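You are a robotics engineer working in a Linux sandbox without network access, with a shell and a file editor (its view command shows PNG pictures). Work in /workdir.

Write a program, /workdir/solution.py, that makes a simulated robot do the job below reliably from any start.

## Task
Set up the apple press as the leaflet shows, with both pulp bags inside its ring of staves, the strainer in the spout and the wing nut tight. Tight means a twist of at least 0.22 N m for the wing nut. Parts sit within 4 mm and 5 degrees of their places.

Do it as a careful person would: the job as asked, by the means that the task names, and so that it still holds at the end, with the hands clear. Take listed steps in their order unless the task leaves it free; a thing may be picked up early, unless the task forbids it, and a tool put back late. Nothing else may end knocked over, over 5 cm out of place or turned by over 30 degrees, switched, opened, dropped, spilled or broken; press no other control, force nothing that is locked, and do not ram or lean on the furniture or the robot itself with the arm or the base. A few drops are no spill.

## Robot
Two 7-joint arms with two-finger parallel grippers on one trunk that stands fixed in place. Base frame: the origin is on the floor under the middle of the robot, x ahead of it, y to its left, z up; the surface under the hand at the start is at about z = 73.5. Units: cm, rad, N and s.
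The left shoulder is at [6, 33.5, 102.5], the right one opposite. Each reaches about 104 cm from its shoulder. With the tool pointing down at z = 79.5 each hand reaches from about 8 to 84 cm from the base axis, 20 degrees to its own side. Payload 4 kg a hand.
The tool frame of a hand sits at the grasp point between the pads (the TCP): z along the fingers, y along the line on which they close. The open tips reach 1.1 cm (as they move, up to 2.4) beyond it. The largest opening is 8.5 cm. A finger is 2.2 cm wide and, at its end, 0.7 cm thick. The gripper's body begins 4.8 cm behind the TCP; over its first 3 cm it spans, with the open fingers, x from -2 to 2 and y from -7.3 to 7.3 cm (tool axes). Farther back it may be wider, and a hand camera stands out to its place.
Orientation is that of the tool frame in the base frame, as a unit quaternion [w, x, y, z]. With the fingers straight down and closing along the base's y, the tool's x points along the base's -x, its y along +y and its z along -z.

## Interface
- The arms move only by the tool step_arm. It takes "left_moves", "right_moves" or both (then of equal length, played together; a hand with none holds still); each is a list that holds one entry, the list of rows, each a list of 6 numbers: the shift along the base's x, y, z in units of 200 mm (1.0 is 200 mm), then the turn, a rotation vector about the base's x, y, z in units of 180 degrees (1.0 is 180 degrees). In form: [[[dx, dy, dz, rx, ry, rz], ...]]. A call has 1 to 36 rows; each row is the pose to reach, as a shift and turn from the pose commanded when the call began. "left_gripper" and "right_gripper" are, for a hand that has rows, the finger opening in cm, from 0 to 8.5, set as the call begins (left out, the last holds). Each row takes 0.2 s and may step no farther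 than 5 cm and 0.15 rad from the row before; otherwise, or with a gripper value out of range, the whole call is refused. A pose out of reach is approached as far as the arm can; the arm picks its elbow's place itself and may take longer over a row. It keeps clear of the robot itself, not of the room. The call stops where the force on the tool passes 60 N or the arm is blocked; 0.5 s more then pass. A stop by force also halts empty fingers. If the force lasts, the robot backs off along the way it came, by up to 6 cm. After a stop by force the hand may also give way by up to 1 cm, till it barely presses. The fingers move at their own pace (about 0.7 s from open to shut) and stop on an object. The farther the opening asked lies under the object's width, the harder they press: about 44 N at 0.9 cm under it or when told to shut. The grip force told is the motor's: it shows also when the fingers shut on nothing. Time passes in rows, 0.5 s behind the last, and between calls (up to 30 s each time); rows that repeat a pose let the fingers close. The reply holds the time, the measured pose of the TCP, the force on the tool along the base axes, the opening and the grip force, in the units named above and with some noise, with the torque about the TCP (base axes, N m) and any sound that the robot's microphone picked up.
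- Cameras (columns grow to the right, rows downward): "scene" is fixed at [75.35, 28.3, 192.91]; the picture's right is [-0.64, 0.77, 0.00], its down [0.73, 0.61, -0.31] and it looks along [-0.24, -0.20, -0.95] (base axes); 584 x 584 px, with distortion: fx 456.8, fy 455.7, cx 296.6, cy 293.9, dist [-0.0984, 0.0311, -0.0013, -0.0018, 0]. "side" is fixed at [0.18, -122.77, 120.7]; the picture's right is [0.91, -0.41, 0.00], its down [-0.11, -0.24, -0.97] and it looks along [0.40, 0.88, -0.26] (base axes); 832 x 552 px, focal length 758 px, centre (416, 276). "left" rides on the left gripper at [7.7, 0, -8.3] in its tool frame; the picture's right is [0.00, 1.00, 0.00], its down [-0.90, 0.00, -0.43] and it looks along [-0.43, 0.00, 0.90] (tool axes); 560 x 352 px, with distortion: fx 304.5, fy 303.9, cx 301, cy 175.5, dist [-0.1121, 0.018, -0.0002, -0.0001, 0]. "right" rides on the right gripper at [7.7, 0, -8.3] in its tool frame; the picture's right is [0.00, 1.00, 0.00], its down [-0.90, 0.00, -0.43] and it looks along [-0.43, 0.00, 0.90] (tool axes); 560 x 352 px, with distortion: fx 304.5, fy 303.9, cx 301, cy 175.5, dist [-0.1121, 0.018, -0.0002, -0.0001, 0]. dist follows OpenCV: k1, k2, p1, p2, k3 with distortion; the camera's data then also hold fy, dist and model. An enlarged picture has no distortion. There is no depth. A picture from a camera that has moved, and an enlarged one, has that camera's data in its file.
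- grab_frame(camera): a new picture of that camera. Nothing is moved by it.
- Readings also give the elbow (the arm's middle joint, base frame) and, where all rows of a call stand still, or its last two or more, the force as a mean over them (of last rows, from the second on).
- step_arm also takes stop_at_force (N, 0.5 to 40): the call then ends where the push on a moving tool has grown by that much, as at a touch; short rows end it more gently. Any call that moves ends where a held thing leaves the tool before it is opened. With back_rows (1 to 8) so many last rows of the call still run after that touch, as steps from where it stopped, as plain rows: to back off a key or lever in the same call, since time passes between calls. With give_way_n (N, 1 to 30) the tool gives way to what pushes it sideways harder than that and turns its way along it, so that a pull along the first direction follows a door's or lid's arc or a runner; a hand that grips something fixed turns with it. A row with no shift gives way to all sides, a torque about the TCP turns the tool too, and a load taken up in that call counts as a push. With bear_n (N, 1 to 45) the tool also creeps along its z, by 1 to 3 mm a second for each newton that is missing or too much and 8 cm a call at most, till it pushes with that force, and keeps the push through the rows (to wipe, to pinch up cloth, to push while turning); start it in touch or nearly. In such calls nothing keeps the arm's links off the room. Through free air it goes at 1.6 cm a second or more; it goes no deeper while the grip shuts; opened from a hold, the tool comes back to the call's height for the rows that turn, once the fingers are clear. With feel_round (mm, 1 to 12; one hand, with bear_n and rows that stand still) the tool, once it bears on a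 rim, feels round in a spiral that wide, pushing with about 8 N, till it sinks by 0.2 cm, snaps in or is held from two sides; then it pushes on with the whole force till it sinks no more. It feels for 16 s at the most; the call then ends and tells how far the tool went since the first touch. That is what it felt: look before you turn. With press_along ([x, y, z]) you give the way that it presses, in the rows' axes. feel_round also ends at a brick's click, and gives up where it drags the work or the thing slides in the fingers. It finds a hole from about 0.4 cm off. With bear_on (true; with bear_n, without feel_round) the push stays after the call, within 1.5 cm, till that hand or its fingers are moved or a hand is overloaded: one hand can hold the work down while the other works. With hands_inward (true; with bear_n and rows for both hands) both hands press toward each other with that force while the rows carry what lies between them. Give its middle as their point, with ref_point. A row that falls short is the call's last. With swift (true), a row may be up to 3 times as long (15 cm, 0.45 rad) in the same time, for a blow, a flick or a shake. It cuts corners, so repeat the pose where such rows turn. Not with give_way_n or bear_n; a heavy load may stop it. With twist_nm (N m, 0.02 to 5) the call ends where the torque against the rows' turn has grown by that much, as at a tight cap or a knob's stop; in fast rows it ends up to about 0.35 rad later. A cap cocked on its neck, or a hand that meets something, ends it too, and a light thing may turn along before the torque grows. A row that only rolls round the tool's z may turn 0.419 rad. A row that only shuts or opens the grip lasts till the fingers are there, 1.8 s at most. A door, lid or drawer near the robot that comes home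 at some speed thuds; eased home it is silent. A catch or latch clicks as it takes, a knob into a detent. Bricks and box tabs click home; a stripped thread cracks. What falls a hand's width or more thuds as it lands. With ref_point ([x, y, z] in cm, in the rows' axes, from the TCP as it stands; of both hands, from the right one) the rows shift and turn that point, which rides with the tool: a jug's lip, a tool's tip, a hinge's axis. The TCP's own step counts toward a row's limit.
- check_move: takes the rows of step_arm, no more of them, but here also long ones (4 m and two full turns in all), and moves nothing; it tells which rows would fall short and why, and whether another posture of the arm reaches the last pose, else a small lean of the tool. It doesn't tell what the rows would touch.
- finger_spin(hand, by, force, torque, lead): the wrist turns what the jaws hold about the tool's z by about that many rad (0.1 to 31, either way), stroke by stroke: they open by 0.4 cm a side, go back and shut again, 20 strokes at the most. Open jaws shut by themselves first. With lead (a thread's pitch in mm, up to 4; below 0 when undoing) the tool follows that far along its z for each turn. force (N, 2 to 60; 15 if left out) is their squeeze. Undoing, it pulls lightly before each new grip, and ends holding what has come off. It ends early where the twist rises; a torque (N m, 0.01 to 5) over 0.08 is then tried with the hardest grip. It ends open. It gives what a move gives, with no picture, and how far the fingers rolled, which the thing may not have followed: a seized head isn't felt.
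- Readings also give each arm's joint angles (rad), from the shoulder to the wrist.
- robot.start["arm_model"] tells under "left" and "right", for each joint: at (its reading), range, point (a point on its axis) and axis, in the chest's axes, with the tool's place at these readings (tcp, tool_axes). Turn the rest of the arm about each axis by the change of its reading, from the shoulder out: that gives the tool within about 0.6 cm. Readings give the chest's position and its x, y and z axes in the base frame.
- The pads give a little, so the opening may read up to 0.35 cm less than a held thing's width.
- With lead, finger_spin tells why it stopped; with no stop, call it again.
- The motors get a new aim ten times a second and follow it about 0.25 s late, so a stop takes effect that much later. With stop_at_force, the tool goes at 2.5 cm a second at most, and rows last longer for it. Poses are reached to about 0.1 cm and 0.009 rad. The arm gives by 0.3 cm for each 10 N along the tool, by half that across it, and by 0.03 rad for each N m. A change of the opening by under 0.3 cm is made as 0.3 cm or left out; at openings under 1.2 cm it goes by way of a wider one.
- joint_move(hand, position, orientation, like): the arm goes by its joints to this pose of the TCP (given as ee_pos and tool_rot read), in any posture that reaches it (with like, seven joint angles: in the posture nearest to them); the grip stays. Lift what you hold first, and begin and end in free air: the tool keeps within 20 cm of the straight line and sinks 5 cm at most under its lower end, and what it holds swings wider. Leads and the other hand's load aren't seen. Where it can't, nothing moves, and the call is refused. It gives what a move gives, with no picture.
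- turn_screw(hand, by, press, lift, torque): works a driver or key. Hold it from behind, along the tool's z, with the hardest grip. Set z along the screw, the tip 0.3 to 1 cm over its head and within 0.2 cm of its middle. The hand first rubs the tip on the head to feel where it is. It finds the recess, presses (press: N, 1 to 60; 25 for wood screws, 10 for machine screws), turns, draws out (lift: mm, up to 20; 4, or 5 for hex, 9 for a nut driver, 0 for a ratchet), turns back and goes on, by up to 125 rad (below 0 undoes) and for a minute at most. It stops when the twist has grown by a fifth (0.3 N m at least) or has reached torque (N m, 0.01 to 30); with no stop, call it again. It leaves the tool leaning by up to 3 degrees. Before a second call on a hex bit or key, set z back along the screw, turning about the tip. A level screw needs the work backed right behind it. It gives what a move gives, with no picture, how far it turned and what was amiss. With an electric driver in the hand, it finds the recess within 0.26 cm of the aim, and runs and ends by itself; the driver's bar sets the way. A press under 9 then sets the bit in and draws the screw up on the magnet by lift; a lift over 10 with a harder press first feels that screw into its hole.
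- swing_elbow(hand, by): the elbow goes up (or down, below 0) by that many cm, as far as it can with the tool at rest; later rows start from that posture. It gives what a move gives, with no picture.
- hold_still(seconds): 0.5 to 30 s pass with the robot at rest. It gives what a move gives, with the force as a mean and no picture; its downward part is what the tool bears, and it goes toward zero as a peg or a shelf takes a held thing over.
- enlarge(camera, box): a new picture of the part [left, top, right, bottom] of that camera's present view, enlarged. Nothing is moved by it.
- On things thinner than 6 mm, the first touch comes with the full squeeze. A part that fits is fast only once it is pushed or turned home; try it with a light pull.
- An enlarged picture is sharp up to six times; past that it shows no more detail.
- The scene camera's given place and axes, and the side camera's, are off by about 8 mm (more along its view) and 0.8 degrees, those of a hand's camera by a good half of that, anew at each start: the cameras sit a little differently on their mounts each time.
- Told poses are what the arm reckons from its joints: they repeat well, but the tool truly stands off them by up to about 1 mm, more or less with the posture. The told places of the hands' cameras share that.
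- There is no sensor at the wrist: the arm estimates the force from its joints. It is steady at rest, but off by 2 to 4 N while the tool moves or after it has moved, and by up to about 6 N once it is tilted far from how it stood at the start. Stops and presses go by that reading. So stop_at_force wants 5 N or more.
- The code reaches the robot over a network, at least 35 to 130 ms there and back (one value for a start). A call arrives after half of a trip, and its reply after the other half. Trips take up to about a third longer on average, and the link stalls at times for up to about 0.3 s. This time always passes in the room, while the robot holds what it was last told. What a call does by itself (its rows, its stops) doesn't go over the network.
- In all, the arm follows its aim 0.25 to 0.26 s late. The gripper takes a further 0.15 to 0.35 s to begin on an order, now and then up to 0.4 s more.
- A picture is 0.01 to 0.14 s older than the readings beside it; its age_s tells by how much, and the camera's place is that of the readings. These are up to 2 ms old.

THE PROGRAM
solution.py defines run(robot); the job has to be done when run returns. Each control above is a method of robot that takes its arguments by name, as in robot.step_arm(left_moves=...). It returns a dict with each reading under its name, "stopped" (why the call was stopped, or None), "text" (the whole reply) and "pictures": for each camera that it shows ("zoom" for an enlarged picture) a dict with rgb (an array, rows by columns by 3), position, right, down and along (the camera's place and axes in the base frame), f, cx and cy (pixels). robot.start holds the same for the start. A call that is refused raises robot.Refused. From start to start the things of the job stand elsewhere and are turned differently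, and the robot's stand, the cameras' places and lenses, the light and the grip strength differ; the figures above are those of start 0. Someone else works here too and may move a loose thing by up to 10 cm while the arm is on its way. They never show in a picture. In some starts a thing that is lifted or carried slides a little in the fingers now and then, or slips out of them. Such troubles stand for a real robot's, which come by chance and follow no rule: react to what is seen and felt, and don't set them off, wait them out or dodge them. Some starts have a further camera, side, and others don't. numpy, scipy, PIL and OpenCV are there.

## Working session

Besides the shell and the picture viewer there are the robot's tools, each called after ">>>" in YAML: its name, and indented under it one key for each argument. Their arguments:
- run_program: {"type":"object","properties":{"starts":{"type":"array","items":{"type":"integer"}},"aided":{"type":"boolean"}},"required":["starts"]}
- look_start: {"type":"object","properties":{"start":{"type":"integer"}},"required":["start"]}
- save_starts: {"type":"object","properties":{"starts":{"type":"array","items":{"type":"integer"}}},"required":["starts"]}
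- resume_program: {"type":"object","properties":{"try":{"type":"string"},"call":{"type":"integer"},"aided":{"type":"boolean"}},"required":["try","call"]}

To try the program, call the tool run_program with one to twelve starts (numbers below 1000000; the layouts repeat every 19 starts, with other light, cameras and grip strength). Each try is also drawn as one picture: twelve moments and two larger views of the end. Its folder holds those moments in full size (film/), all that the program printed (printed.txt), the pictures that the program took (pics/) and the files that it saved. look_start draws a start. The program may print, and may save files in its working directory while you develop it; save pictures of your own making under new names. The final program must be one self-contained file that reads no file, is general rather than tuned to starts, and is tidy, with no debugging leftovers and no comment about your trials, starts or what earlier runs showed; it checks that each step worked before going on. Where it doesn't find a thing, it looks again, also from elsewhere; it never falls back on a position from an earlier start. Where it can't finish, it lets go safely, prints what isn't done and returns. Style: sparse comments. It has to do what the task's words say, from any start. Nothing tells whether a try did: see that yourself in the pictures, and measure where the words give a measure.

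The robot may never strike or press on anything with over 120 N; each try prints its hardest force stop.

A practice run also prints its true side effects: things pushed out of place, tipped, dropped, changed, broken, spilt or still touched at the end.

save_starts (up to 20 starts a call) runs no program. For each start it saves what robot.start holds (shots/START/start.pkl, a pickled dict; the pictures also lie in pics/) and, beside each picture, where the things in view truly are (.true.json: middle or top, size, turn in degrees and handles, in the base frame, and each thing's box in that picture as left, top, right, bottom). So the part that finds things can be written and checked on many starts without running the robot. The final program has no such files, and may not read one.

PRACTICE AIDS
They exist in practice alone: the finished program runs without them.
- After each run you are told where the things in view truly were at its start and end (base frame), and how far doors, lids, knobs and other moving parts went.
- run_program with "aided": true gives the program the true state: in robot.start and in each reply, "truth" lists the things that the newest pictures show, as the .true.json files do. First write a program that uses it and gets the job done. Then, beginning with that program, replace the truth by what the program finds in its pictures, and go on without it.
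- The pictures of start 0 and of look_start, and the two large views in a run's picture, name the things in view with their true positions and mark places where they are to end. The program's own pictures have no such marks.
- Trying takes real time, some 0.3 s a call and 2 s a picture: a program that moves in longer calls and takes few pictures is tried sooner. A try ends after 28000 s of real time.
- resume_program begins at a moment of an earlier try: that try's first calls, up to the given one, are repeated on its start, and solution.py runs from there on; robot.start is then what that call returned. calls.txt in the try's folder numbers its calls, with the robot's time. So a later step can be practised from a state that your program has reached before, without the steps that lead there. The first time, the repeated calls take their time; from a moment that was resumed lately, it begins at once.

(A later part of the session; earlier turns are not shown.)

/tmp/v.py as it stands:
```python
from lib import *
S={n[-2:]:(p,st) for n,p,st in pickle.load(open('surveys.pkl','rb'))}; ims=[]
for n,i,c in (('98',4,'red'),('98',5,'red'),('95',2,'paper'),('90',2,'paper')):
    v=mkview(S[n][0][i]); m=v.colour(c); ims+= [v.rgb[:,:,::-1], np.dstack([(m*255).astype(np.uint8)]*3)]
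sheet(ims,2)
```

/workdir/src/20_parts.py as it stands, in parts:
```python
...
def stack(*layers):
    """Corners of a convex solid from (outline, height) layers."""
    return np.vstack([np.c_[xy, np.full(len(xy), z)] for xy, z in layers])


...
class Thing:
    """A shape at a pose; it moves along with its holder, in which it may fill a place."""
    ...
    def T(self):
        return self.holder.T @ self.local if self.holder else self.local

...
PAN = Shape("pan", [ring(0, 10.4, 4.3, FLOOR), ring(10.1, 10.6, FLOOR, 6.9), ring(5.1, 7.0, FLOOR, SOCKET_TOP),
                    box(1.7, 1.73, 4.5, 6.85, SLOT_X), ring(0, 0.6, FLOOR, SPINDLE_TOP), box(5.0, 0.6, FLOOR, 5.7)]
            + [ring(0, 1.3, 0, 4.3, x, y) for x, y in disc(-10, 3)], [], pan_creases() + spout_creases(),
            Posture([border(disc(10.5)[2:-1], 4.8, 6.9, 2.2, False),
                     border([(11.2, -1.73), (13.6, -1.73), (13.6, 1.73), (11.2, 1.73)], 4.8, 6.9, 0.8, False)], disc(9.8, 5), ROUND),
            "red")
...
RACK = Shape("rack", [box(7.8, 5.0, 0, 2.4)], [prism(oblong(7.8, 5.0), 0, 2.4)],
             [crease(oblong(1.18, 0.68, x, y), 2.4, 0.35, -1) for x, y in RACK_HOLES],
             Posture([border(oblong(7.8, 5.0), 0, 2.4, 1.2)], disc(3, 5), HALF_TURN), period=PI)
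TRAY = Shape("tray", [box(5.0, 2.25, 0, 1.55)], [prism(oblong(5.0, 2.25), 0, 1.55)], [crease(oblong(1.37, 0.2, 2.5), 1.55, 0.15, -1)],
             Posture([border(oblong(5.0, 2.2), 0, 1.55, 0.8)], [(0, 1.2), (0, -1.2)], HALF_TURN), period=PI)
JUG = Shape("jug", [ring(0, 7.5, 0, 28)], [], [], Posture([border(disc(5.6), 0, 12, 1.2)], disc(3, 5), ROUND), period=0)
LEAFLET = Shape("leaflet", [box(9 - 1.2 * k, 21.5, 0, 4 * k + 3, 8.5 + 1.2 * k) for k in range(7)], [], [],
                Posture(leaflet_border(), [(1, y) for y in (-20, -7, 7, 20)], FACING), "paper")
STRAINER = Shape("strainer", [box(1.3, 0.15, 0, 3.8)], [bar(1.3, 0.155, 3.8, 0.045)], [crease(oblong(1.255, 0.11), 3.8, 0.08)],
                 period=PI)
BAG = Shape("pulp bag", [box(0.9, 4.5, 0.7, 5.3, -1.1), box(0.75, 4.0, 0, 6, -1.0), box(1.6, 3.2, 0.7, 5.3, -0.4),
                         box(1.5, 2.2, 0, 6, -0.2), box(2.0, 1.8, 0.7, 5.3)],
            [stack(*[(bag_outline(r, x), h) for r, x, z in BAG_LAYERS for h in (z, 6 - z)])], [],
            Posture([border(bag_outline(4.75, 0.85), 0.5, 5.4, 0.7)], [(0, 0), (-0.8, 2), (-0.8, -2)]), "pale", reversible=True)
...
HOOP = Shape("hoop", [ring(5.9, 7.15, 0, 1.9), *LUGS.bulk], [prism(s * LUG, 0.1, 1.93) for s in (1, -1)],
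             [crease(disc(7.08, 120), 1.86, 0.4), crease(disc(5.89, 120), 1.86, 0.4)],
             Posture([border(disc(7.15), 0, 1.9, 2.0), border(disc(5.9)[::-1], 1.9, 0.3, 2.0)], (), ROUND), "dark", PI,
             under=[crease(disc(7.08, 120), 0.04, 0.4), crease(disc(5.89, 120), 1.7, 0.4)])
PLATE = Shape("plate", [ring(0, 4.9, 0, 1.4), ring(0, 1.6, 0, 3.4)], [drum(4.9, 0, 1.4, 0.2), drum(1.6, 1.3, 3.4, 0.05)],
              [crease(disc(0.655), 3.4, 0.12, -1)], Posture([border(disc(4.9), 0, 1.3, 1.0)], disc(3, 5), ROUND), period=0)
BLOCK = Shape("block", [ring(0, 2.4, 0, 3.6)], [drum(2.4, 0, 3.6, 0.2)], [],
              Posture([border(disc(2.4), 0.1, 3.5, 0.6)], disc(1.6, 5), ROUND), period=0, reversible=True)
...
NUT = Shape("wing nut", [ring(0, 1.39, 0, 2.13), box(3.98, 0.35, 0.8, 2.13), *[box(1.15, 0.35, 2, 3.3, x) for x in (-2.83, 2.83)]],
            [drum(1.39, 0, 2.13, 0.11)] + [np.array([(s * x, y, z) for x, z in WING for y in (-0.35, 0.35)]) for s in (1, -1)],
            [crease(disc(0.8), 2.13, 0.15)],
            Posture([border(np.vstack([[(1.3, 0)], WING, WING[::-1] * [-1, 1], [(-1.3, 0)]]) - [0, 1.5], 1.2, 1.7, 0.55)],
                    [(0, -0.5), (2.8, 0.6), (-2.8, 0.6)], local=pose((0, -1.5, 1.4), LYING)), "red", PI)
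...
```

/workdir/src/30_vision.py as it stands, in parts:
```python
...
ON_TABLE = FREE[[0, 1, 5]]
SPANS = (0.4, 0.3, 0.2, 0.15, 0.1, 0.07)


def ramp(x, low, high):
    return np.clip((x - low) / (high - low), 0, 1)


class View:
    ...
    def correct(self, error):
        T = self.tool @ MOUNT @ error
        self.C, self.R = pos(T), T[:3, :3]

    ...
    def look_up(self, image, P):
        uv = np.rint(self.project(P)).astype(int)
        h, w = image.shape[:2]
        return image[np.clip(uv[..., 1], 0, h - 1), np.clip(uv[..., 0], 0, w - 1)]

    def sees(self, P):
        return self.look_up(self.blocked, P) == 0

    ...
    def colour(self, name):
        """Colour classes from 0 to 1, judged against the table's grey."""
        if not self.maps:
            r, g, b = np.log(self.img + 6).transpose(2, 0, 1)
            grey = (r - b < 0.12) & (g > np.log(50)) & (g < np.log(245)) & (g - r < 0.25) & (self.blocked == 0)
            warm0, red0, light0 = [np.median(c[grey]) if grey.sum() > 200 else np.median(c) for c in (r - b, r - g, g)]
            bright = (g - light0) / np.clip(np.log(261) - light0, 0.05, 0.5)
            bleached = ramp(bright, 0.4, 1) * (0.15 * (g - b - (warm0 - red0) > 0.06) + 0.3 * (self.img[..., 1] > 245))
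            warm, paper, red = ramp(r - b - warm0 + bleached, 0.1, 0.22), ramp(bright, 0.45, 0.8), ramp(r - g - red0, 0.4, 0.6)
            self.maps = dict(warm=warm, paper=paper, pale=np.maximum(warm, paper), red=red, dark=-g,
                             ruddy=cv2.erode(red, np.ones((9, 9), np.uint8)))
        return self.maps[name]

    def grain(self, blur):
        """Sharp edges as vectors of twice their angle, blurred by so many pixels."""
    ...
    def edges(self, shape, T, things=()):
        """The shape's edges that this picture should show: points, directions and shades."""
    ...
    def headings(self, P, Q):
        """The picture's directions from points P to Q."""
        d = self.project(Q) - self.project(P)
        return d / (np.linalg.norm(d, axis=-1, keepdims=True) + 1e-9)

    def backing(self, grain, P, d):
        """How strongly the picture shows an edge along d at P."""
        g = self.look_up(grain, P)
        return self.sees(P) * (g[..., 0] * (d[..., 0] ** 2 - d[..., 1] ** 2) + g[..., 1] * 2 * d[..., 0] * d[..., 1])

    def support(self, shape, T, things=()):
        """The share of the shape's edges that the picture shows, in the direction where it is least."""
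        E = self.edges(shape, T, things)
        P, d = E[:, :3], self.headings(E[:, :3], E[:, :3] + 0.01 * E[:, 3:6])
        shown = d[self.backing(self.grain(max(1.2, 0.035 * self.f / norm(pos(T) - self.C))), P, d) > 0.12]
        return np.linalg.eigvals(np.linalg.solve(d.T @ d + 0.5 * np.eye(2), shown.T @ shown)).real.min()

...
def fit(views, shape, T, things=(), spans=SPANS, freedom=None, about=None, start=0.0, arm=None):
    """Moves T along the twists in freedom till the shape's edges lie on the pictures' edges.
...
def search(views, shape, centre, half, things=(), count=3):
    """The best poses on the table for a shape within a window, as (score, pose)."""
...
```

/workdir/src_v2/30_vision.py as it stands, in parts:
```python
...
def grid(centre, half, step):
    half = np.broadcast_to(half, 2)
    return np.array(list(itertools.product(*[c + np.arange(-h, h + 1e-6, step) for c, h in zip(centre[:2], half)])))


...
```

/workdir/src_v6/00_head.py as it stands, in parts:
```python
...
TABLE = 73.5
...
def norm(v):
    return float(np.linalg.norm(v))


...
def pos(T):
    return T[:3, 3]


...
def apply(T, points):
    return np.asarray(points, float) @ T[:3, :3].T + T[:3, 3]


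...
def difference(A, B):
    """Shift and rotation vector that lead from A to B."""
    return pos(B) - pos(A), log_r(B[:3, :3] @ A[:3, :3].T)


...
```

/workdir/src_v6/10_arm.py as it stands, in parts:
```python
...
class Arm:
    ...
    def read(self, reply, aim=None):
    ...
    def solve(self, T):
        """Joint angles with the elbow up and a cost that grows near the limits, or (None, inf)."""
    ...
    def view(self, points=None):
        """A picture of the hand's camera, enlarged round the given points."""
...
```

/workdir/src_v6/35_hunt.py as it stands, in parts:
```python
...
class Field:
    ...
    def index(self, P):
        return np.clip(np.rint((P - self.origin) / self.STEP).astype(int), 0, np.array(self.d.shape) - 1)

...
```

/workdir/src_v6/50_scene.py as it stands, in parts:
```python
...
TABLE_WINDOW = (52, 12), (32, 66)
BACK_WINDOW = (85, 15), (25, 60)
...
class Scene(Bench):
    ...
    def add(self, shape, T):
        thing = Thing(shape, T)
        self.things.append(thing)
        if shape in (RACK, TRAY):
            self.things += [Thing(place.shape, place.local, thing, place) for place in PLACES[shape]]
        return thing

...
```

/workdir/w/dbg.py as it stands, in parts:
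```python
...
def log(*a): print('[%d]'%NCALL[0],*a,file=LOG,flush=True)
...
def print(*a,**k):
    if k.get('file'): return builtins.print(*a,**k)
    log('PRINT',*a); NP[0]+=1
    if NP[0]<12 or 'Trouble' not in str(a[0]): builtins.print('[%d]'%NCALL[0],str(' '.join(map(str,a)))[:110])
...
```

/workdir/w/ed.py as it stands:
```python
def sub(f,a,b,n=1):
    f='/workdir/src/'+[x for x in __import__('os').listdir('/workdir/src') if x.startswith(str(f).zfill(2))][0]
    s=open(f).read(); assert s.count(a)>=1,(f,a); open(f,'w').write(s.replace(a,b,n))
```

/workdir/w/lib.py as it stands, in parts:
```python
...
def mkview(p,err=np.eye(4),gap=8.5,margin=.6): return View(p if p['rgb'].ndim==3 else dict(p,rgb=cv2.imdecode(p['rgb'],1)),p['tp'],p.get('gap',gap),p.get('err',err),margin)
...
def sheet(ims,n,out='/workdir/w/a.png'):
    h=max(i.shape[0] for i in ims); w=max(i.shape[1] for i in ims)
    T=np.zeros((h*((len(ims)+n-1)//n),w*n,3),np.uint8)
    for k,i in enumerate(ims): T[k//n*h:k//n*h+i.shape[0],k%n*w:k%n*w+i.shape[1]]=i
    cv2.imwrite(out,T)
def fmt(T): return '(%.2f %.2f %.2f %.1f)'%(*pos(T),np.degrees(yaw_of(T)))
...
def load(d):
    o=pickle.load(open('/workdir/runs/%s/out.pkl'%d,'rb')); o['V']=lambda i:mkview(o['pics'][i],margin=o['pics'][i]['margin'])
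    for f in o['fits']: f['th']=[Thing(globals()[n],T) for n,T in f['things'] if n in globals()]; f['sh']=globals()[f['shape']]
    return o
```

View /workdir/w/a.png

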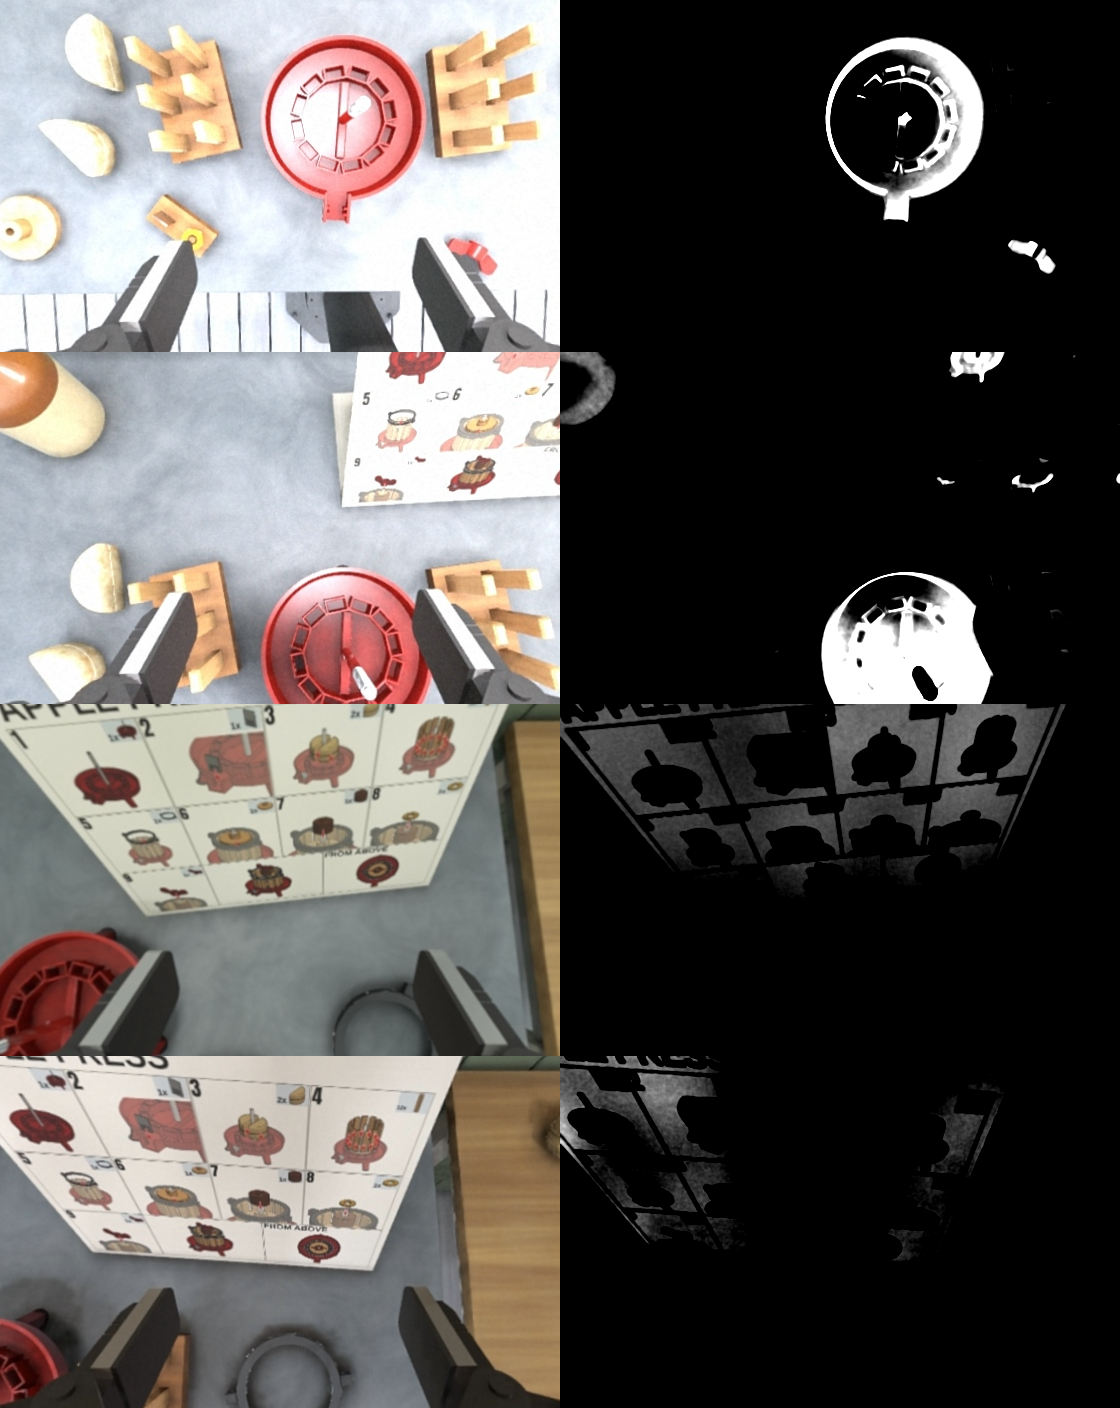

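```bash
cd /workdir/w; cat > /tmp/e.py <<'E'
from ed import sub
s=open('/workdir/src/30_vision.py').read()
a=s.index("            r, g, b = np.log(self.img + 6)"); b=s.index("        return self.maps[name]")
sub(30,s[a:b],'''            logs = np.log(self.img + 6)
            samples = np.vstack([self.look_up(logs, MID_TABLE[self.sees(MID_TABLE)]), *logs[::24, ::24]])
            r, g, b = samples.T
            grey = (r - b < 0.12) & (g - r < 0.25) & (g > np.log(50))
            base = np.median(samples[grey] if grey.sum() > 5 else samples[:, [1, 1, 1]], axis=0)
            r, g, b = (logs - base).transpose(2, 0, 1)
            bright = g / np.clip(np.log(261) - base[1], 0.05, 0.5)
            bleached = ramp(bright, 0.4, 1) * (0.15 * (g - b > 0.06) + 0.3 * (self.img[..., 1] > 245))
            warm, paper = ramp(r - b + bleached, 0.1, 0.22), ramp(bright, 0.45, 0.8)
            red = ramp(r - g - 1.5 * np.maximum(g - b, 0), 0.12, 0.3)
            self.maps = dict(warm=warm, paper=paper, pale=np.maximum(warm, paper), dark=-g, red=red,
                             ruddy=cv2.erode(red, np.ones((9, 9), np.uint8)))
''')
sub(30,'''SPANS = (0.4, 0.3, 0.2, 0.15, 0.1, 0.07)
''','''SPANS = (0.4, 0.3, 0.2, 0.15, 0.1, 0.07)
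MID_TABLE = stack((grid((53, 15), (11, 45), 0.5), TABLE))
''')
E
PYTHONPATH=.:$PYTHONPATH python /tmp/e.py; sed -i "s/(('98',4,'red'),('98',5,'red'),/(('98',4,'red'),('98',5,'red'),/" /tmp/v.py;  PYTHONPATH=.:$PYTHONPATH python /tmp/v.py
export OMP_NUM_THREADS=1 OPENBLAS_NUM_THREADS=1; python s27.py 1 "lambda k,n:k%2==0" > /tmp/a0.txt 2>&1 & python s27.py 1 "lambda k,n:k%2==1" > /tmp/a1.txt 2>&1; wait
cat > s28.py <<'E'
import sys,re,collections
D=collections.defaultdict(list)
for f in sys.argv[1:]:
    for l in open(f):
        n=l.split()[0]; seen=collections.Counter()
        for nm,a,b,x in re.findall(r'(\w+) (\d+)/(\d+)(!?)',l):
            seen[nm]+=1; D[nm+str(seen[nm])].append((int(a),int(b),x,n[-3:]))
for k,v in D.items():
    ok=[r for r in v if r[0]]
    print(k,len(v),'low',[(r[0],r[3]) for r in sorted(ok)[:3]],'margin',[(r[0]-r[1],r[3]) for r in sorted(ok,key=lambda r:r[0]-r[1])[:3]],'wrong',[(r[0],r[1],r[3]) for r in v if r[2]])
E
python s28.py /tmp/a0.txt /tmp/a1.txt
```

```text
pan1 60 low [(55, 't95'), (57, 't57'), (59, 't50')] margin [(55, 't95'), (57, 't57'), (59, 't50')] wrong [(78, 0, 't80'), (96, 0, 't82'), (93, 0, 't84'), (67, 0, 't86'), (77, 0, 't88'), (89, 0, 't81'), (76, 0, 't83'), (90, 0, 't85'), (86, 0, 't89')]
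flet1 60 low [(40, 't64'), (55, 't70'), (64, 't95')] margin [(35, 't95'), (38, 't57'), (40, 't64')] wrong [(0, 80, 't72'), (0, 72, 't51'), (0, 92, 't53')]
rack1 60 low [(52, 't75'), (54, '106'), (56, 't51')] margin [(20, 't50'), (23, 't75'), (26, '106')] wrong []
rack2 60 low [(52, 't75'), (53, '106'), (54, 't51')] margin [(14, 't50'), (23, 't75'), (24, 't51')] wrong []
late1 60 low [(83, 't89'), (85, 't78'), (86, 't76')] margin [(43, 't76'), (44, 't89'), (47, 't78')] wrong []
tray1 60 low [(79, 't75'), (87, 't69'), (89, '103')] margin [(22, 't75'), (25, 't67'), (27, 't51')] wrong []
nut1 60 low [(72, 't58'), (76, 't71'), (78, 't61')] margin [(43, 't58'), (53, 't60'), (53, 't55')] wrong []
bag1 60 low [(94, 't54'), (94, 't82'), (96, '106')] margin [(1, '108'), (24, 't61'), (31, 't82')] wrong []
bag2 60 low [(69, 't82'), (71, 't87'), (74, '101')] margin [(6, 't82'), (17, '101'), (19, 't61')] wrong [(0, 99, '108')]
hoop1 60 low [(56, '100'), (59, 't99'), (60, 't51')] margin [(15, 't79'), (16, 't52'), (17, 't60')] wrong []
lock1 60 low [(74, 't58'), (91, 't54'), (93, 't92')] margin [(41, 't54'), (43, 't92'), (47, 't50')] wrong []
jug1 35 low [(46, '109'), (47, 't90'), (49, 't82')] margin [(10, 't89'), (15, '105'), (19, 't80')] wrong []
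```

View /workdir/w/a.png

```text
The path /workdir/w/a.png does not exist. Please provide a valid path.
```

```bash
cd /workdir/w; cat > /tmp/v.py <<'E'
from lib import *
S={n[-2:]:(p,st) for n,p,st in pickle.load(open('surveys.pkl','rb'))}; ims=[]
for n,i,c in (('64',1,'paper'),('64',2,'paper'),('82',7,'pale'),('82',6,'pale'),('82',8,'pale'),('01',7,'pale')):
    v=mkview(S[n][0][i]); m=v.colour(c); ims+= [v.rgb[:,:,::-1], np.dstack([(m*255).astype(np.uint8)]*3)]
sheet([cv2.resize(i,None,fx=.7,fy=.7) for i in ims],4)
for n in ('82','01','61'):
    p,st=S[n]; vs=[mkview(q) for q in p]
    for i,v in enumerate(vs): v.correct(st['err']['right' if i<3 else 'left'])
    th=[Thing(globals()[a],T) for a,T in st['things'] if a in('PAN','LEAFLET','JUG','RACK','PLATE','TRAY','NUT')]
    print([('%.2f'%s,fmt(T),'%.2f'%max(v.support(BAG,fit([v],BAG,T,th),th) for v in vs)) for s,T in search(vs,BAG,*TABLE_WINDOW,th,4)])
E
PYTHONPATH=.:$PYTHONPATH python /tmp/v.py
```

```text
[('0.94', '(34.94 40.39 73.50 27.0)', '0.95'), ('0.69', '(28.56 5.34 73.50 121.0)', '0.91'), ('0.63', '(23.77 -35.71 73.50 1.5)', '0.29'), ('0.42', '(28.96 70.47 73.50 -91.9)', '0.15')]
[('1.00', '(34.68 40.26 73.50 26.0)', '0.95'), ('0.75', '(28.93 5.15 73.50 124.8)', '0.90'), ('0.61', '(23.66 -35.86 73.50 -179.3)', '0.61'), ('0.50', '(23.60 62.99 73.50 179.2)', '0.32')]
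[('1.00', '(41.08 63.99 73.50 38.5)', '0.95'), ('0.95', '(36.05 51.50 73.50 1.0)', '0.94'), ('0.76', '(23.86 -38.79 73.50 180.0)', '0.19'), ('0.60', '(23.89 -30.37 73.50 1.0)', '0.55')]
```

View /workdir/w/a.png

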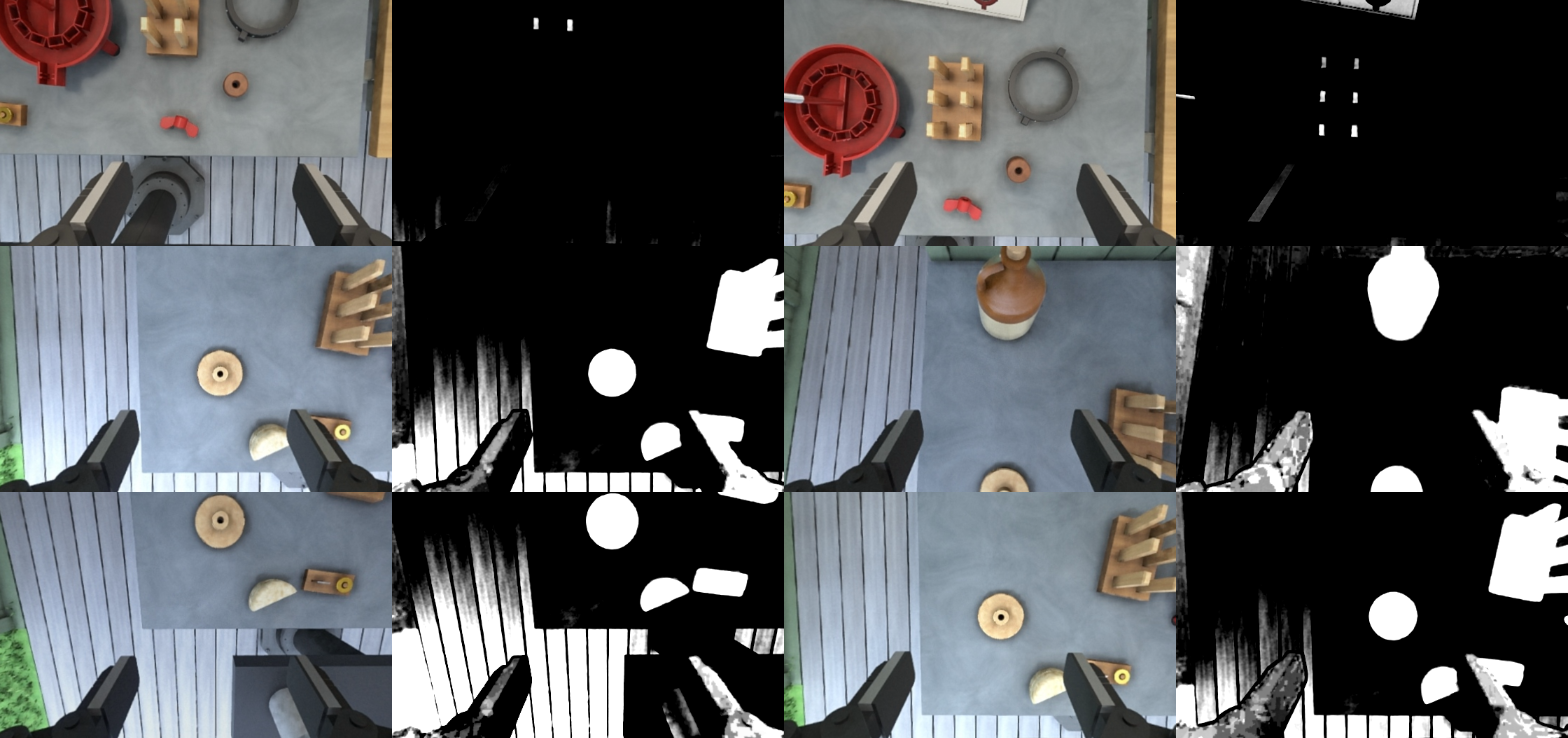

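```bash
cd /workdir/w; cat > /tmp/e.py <<'E'
from ed import sub
sub(30,'''            bleached = ramp(bright, 0.4, 1) * (0.15 * (g - b > 0.06) + 0.3 * (self.img[..., 1] > 245))
            warm, paper = ramp(r - b + bleached, 0.1, 0.22), ramp(bright, 0.45, 0.8)
''','''            bleached = ramp(bright, 0.4, 0.9) * (0.15 * ramp(r - b, 0.03, 0.08) + 0.3 * (self.img[..., 1] > 245))
''')
sub(30,'''            self.maps = dict(warm=warm, paper=paper, pale=np.maximum(warm, paper), dark=-g, red=red,
                             ruddy=cv2.erode(red, np.ones((9, 9), np.uint8)))
''','''            self.maps = dict(warm=ramp(r - b + bleached, 0.1, 0.22), paper=ramp(bright, 0.4, 0.75), dark=-g, red=red,
                             ruddy=cv2.erode(red, np.ones((9, 9), np.uint8)))
''')
sub(20,'''"pale", reversible=True)''','''reversible=True)''')
sub(30,'''def hoop_pose(''','''def best_backed(views, shape, found, things):
    """The pose among those found by colour for which colour and edges together speak most."""
    def merit(score, T):
        near = [view for view in views if view.sees(pos(T))]
        return score + max([view.support(shape, fit([view], shape, T, things), things) for view in near] + [0])

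    return max(found, key=lambda f: merit(*f))[1]


def hoop_pose(''')
E
PYTHONPATH=.:$PYTHONPATH python /tmp/e.py
cat > s27.py <<'E'
from lib import *
import sys
S=pickle.load(open('surveys.pkl','rb')); gain=float(sys.argv[1]); sel=eval(sys.argv[2])
for n,pics,st in [s for k,s in enumerate(S) if sel(k,s[0])]:
    vs=[mkview(dict(p,rgb=np.clip(cv2.imdecode(p['rgb'],1)*gain,0,255).astype(np.uint8)),margin=.6) for p in pics]
    r=search(vs,PAN,*TABLE_WINDOW); true=[(globals()[a],T) for a,T in st['things']]
    line=[n[-8:],'pan %d/%d'%(100*r[0][0],100*r[1][0] if len(r)>1 else 0)+'!'*(n[:3]!='033' and (norm(difference(r[0][1],true[0][1])[0])>2 or norm(difference(r[0][1],true[0][1])[1])>.15))]
    for i,v in enumerate(vs): v.correct(st['err']['right' if i<3 else 'left'])
    th=[Thing(PAN,true[0][1])]
    for sh in (LEAFLET, JUG, RACK, RACK, PLATE, TRAY, NUT, BAG, BAG, HOOP, BLOCK):
        fx=sh in (LEAFLET,JUG); f=search(vs,sh,*(BACK_WINDOW if fx else TABLE_WINDOW),th)
        ok=[any(a is sh and norm((apply(T,sh.middle)-apply(P,sh.middle))[:2])<2 for a,P in true) for s,T in f]
        def rep(nm,f):
            k=np.argmax([s for s,T in f]) if f else 0
            line.append('%s %d/%d%s'%(nm,100*max([s for (s,T),k in zip(f,ok) if k]+[0]),100*max([s for (s,T),k in zip(f,ok) if not k]+[0]),'' if ok and ok[k] else '!'))
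        if sh is not JUG or f and f[0][0]>.45: rep(sh.name[-4:],f)
        if not fx:
            f=[(s+max([v.support(sh,fit([v],sh,T,th),th) for v in vs if v.sees(pos(T))]+[0]),T) for s,T in f]; rep('E'+sh.name[-3:],f)
        if f and max(s for s,T in f)>(.45 if sh is JUG else .3): th.append(Thing(sh,max(f,key=lambda q:q[0])[1]))
    print(*line,flush=True)
E
export OMP_NUM_THREADS=1 OPENBLAS_NUM_THREADS=1; python s27.py 1 "lambda k,n:k%2==0" > /tmp/a0.txt 2>&1 & python s27.py 1 "lambda k,n:k%2==1" > /tmp/a1.txt 2>&1; wait; python s28.py /tmp/a0.txt /tmp/a1.txt; tail -n1 /tmp/a0.txt
```

```text
pan1 60 low [(55, 't95'), (57, 't57'), (59, 't50')] margin [(55, 't95'), (57, 't57'), (59, 't50')] wrong []
flet1 60 low [(53, 't64'), (63, 't70'), (69, 't95')] margin [(32, 't57'), (40, 't95'), (45, 't64')] wrong [(0, 85, 't72'), (0, 77, 't51'), (0, 93, 't53')]
rack1 60 low [(52, 't75'), (54, '106'), (56, 't51')] margin [(23, 't75'), (25, 't50'), (26, '106')] wrong []
Eack1 60 low [(106, 't75'), (107, 't87'), (112, 't51')] margin [(46, 't61'), (52, 't75'), (56, 't87')] wrong []
rack2 60 low [(52, 't75'), (54, '106'), (54, 't51')] margin [(19, 't50'), (23, 't75'), (24, 't51')] wrong []
Eack2 60 low [(93, 't75'), (100, 't87'), (103, 't89')] margin [(31, 't87'), (39, 't75'), (41, 't94')] wrong []
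late1 60 low [(83, 't89'), (85, 't78'), (86, 't76')] margin [(43, 't76'), (44, 't89'), (47, 't78')] wrong []
Eate1 60 low [(178, 't89'), (184, 't78'), (185, 't76')] margin [(109, 't76'), (111, 't89'), (116, 't51')] wrong []
tray1 60 low [(79, 't75'), (87, 't69'), (89, '103')] margin [(22, 't75'), (26, 't67'), (26, 't89')] wrong []
Eray1 60 low [(147, 't90'), (148, 't54'), (157, 't73')] margin [(33, 't54'), (51, 't67'), (51, 't91')] wrong []
nut1 60 low [(72, 't58'), (76, 't71'), (78, 't61')] margin [(43, 't58'), (53, 't60'), (53, 't55')] wrong []
Enut1 60 low [(137, 't55'), (138, 't78'), (143, 't52')] margin [(68, 't78'), (69, 't80'), (74, 't64')] wrong []
bag1 60 low [(94, 't54'), (94, 't82'), (96, '103')] margin [(2, '108'), (25, 't98'), (47, 't51')] wrong []
Ebag1 60 low [(185, 't62'), (187, 't91'), (188, 't82')] margin [(2, '108'), (104, 't86'), (105, 't61')] wrong []
bag2 60 low [(71, 't87'), (80, 't54'), (80, 't55')] margin [(24, 't98'), (31, 't55'), (34, 't87')] wrong [(0, 98, '108')]
Ebag2 60 low [(165, 't87'), (168, 't59'), (170, 't55')] margin [(84, 't59'), (89, 't82'), (90, '103')] wrong [(0, 192, '108')]
hoop1 60 low [(56, '100'), (59, 't99'), (60, 't51')] margin [(15, 't79'), (16, 't52'), (17, 't60')] wrong []
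Eoop1 60 low [(105, 't99'), (107, 't83'), (110, 't89')] margin [(13, 't79'), (20, 't96'), (21, 't83')] wrong []
lock1 60 low [(74, 't58'), (91, 't54'), (93, 't92')] margin [(39, 't54'), (43, 't92'), (47, 't50')] wrong []
Eock1 60 low [(169, 't58'), (178, 't77'), (184, 't50')] margin [(82, 't59'), (84, 't61'), (86, 't88')] wrong []
jug1 35 low [(46, '109'), (47, 't90'), (49, 't82')] margin [(10, 't89'), (15, '105'), (19, 't82')] wrong []
start108 pan 64/0 flet 72/21 rack 73/30 Eack 132/49 rack 69/30 Eack 126/49 late 99/35 Eate 198/52 tray 99/59 Eray 195/92  nut 97/31 Enut 188/68  bag 100/98 Ebag 194/192  bag 0/98! Ebag 0/192! hoop 67/42 Eoop 120/83 lock 100/41 Eock 194/64
```

```bash
cd /workdir/w; cat > /tmp/e.py <<'E'
from ed import sub
sub(50,'''            found = search(views, shape, *(BACK_WINDOW if fixture else TABLE_WINDOW), self.things)
            if found and found[0][0] > (0.45 if fixture else 0.3):
                self.add(shape, found[0][1])
''','''            found = search(views, shape, *(BACK_WINDOW if fixture else TABLE_WINDOW), self.things)
            found = [(score, T) for score, T in found if score > (0.45 if shape is JUG else 0.3)]
            if found:
                self.add(shape, found[0][1] if fixture else best_backed(views, shape, found, self.things))
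''')
E
PYTHONPATH=.:$PYTHONPATH python /tmp/e.py
export OMP_NUM_THREADS=1 OPENBLAS_NUM_THREADS=1; python s27.py 1.15 "lambda k,n:n[-2:] in ('08','98','57','69','92','73','63','50','05','78','84','61','96','90')" > /tmp/a0.txt 2>&1 & 
cat > s29.py <<'E'
from lib import *
import collections
D=collections.defaultdict(list)
def sup2(v,shape,T,things):
    E=v.edges(shape,T,things); P,d=E[:,:3],v.headings(E[:,:3],E[:,:3]+.01*E[:,3:6])
    ok=v.backing(v.grain(max(1.2,0.035*v.f/norm(pos(T)-v.C))),P,d)>.12; out=[]
    for m in (ok,ok&(v.look_up(v.colour('ruddy'),P)<.5)):
        s=d[m]; out.append(np.linalg.eigvals(np.linalg.solve(d.T@d+.5*np.eye(2),s.T@s)).real.min())
    return out
for d in sorted(glob.glob('../runs/035_*')+glob.glob('../runs/034_start9[2368]')):
    o=load(d[8:]); V=functools.lru_cache(4)(o['V']); n=0
    for f in o['fits']:
        if f['shape'] in('BAG','STAVE','PLATE','HOOP','BLOCK','WASHER','STRAINER') and f['share']>.5:
            if f['shape']=='STAVE':
                n+=1
                if n%4: continue
            for i in f['pics']:
                a,b=sup2(V(i),f['sh'],f['T'],f['th']); D[f['shape']].append((a-b,a,d[-3:],i))
for k,v in D.items():
    v.sort(reverse=True); print(k,len(v),'mean loss %.3f'%np.mean([r[0] for r in v]),['%.2f of %.2f %s:%d'%r for r in v[:12]])
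E
python s29.py; wait; python s28.py /tmp/a0.txt
```

```text
PLATE 144 mean loss 0.000 ['0.00 of 1.00 103:106', '0.00 of 1.00 105:20', '0.00 of 1.00 104:20', '0.00 of 1.00 107:20', '0.00 of 1.00 102:20', '0.00 of 1.00 t93:21', '0.00 of 1.00 101:19', '0.00 of 1.00 100:20', '0.00 of 1.00 106:19', '0.00 of 1.00 108:20', '0.00 of 0.99 103:102', '0.00 of 0.99 103:102']
BAG 487 mean loss 0.044 ['0.85 of 0.85 108:131', '0.85 of 0.85 108:235', '0.82 of 0.82 108:129', '0.70 of 0.88 108:228', '0.66 of 0.66 108:231', '0.66 of 0.66 108:130', '0.63 of 0.63 108:131', '0.61 of 0.62 108:234', '0.61 of 0.61 108:130', '0.58 of 0.94 108:128', '0.58 of 0.94 108:128', '0.57 of 0.57 108:233']
STAVE 306 mean loss 0.013 ['0.34 of 0.60 t92:41', '0.19 of 0.43 105:77', '0.16 of 0.18 101:77', '0.16 of 0.16 107:81', '0.15 of 0.20 102:81', '0.15 of 0.20 104:61', '0.15 of 0.23 105:69', '0.15 of 0.20 106:77', '0.15 of 0.27 104:77', '0.14 of 0.16 104:53', '0.14 of 0.19 107:61', '0.14 of 0.85 t92:74']
STRAINER 216 mean loss 0.046 ['0.59 of 0.94 104:30', '0.59 of 0.94 104:30', '0.49 of 0.91 t98:44', '0.49 of 0.77 104:31', '0.47 of 0.56 t96:185', '0.47 of 0.94 108:251', '0.45 of 0.81 107:31', '0.45 of 0.95 t92:30', '0.45 of 0.95 103:31', '0.42 of 0.98 t93:30', '0.41 of 0.89 101:31', '0.39 of 0.94 102:31']
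WASHER 84 mean loss 0.001 ['0.01 of 0.07 105:101', '0.01 of 0.07 105:101', '0.01 of 0.05 103:119', '0.01 of 0.05 103:119', '0.01 of 0.06 104:101', '0.01 of 0.06 104:101', '0.00 of 0.10 109:102', '0.00 of 1.00 103:118', '0.00 of 1.00 104:100', '0.00 of 1.00 t96:165', '0.00 of 1.00 101:100', '0.00 of 1.00 105:100']
BLOCK 165 mean loss 0.000 ['0.00 of 0.99 t98:111', '0.00 of 0.99 100:100', '0.00 of 0.99 109:24', '0.00 of 0.99 100:26', '0.00 of 0.99 102:26', '0.00 of 0.99 t93:26', '0.00 of 0.99 107:24', '0.00 of 0.99 105:24', '0.00 of 0.99 104:26', '0.00 of 0.99 103:24', '0.00 of 0.99 t96:158', '0.00 of 0.99 t96:158']
HOOP 212 mean loss 0.000 ['0.00 of 0.97 108:26', '0.00 of 0.96 t96:27', '0.00 of 0.96 100:27', '0.00 of 0.96 103:93', '0.00 of 0.96 103:93', '0.00 of 0.96 t92:95', '0.00 of 0.96 t92:95', '0.00 of 0.96 t92:95', '0.00 of 0.96 t92:95', '0.00 of 0.96 106:132', '0.00 of 0.96 t92:91', '0.00 of 0.96 t92:91']
pan1 14 low [(55, 't57'), (59, 't50'), (62, '108')] margin [(55, 't57'), (59, 't50'), (62, '108')] wrong []
flet1 14 low [(78, 't98'), (80, 't61'), (81, 't92')] margin [(41, 't57'), (56, '108'), (57, 't98')] wrong []
rack1 14 low [(67, 't50'), (72, '108'), (73, 't61')] margin [(9, 't50'), (20, '105'), (25, 't61')] wrong []
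Eack1 14 low [(116, 't61'), (126, 't90'), (128, '105')] margin [(50, 't50'), (54, 't61'), (68, '105')] wrong []
rack2 14 low [(57, 't90'), (59, 't61'), (61, 't50')] margin [(3, 't50'), (11, 't61'), (14, 't84')] wrong []
Eack2 14 low [(111, 't90'), (114, 't61'), (119, 't50')] margin [(41, 't50'), (52, 't61'), (63, 't90')] wrong []
late1 14 low [(85, 't78'), (93, 't61'), (95, 't69')] margin [(48, 't61'), (49, 't50'), (50, 't78')] wrong [(0, 30, 't98')]
Eate1 14 low [(183, 't78'), (192, 't61'), (193, 't69')] margin [(118, 't61'), (121, 't96'), (124, 't84')] wrong [(0, 56, 't98')]
tray1 14 low [(87, 't69'), (91, 't73'), (94, 't57')] margin [(27, 't61'), (30, 't73'), (35, '105')] wrong [(0, 48, 't98')]
Eray1 14 low [(146, 't90'), (156, 't73'), (157, 't61')] margin [(54, 't61'), (62, '105'), (64, 't73')] wrong [(0, 68, 't98')]
nut1 14 low [(74, 't78'), (77, 't61'), (79, 't90')] margin [(52, 't78'), (53, 't96'), (55, 't61')] wrong []
Enut1 14 low [(132, 't78'), (145, 't90'), (153, 't84')] margin [(62, 't78'), (80, 't61'), (84, 't90')] wrong []
bag1 14 low [(76, '108'), (86, 't98'), (95, 't69')] margin [(-7, '108'), (21, 't84'), (29, 't61')] wrong [(76, 83, '108')]
Ebag1 14 low [(169, '108'), (180, 't98'), (191, 't69')] margin [(-9, '108'), (65, 't57'), (74, 't84')] wrong [(169, 178, '108')]
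bag2 14 low [(76, '108'), (86, 't73'), (92, 't63')] margin [(21, 't84'), (26, 't61'), (28, '108')] wrong [(0, 46, 't98')]
Ebag2 14 low [(165, 't63'), (169, '108'), (177, 't78')] margin [(64, 't57'), (66, 't63'), (70, 't84')] wrong [(0, 47, 't98')]
hoop1 14 low [(61, 't73'), (65, 't92'), (65, 't63')] margin [(20, 't73'), (24, '108'), (25, 't98')] wrong []
Eoop1 14 low [(121, '108'), (127, 't84'), (127, 't98')] margin [(22, 't96'), (36, 't98'), (40, '108')] wrong []
lock1 14 low [(91, 't50'), (94, 't92'), (94, 't69')] margin [(20, '105'), (22, 't84'), (32, 't61')] wrong []
Eock1 14 low [(185, 't50'), (186, '105'), (188, 't69')] margin [(31, 't84'), (40, '105'), (46, 't61')] wrong []
jug1 10 low [(47, 't90'), (50, 't84'), (51, '105')] margin [(13, '105'), (31, 't90'), (34, 't84')] wrong []
```

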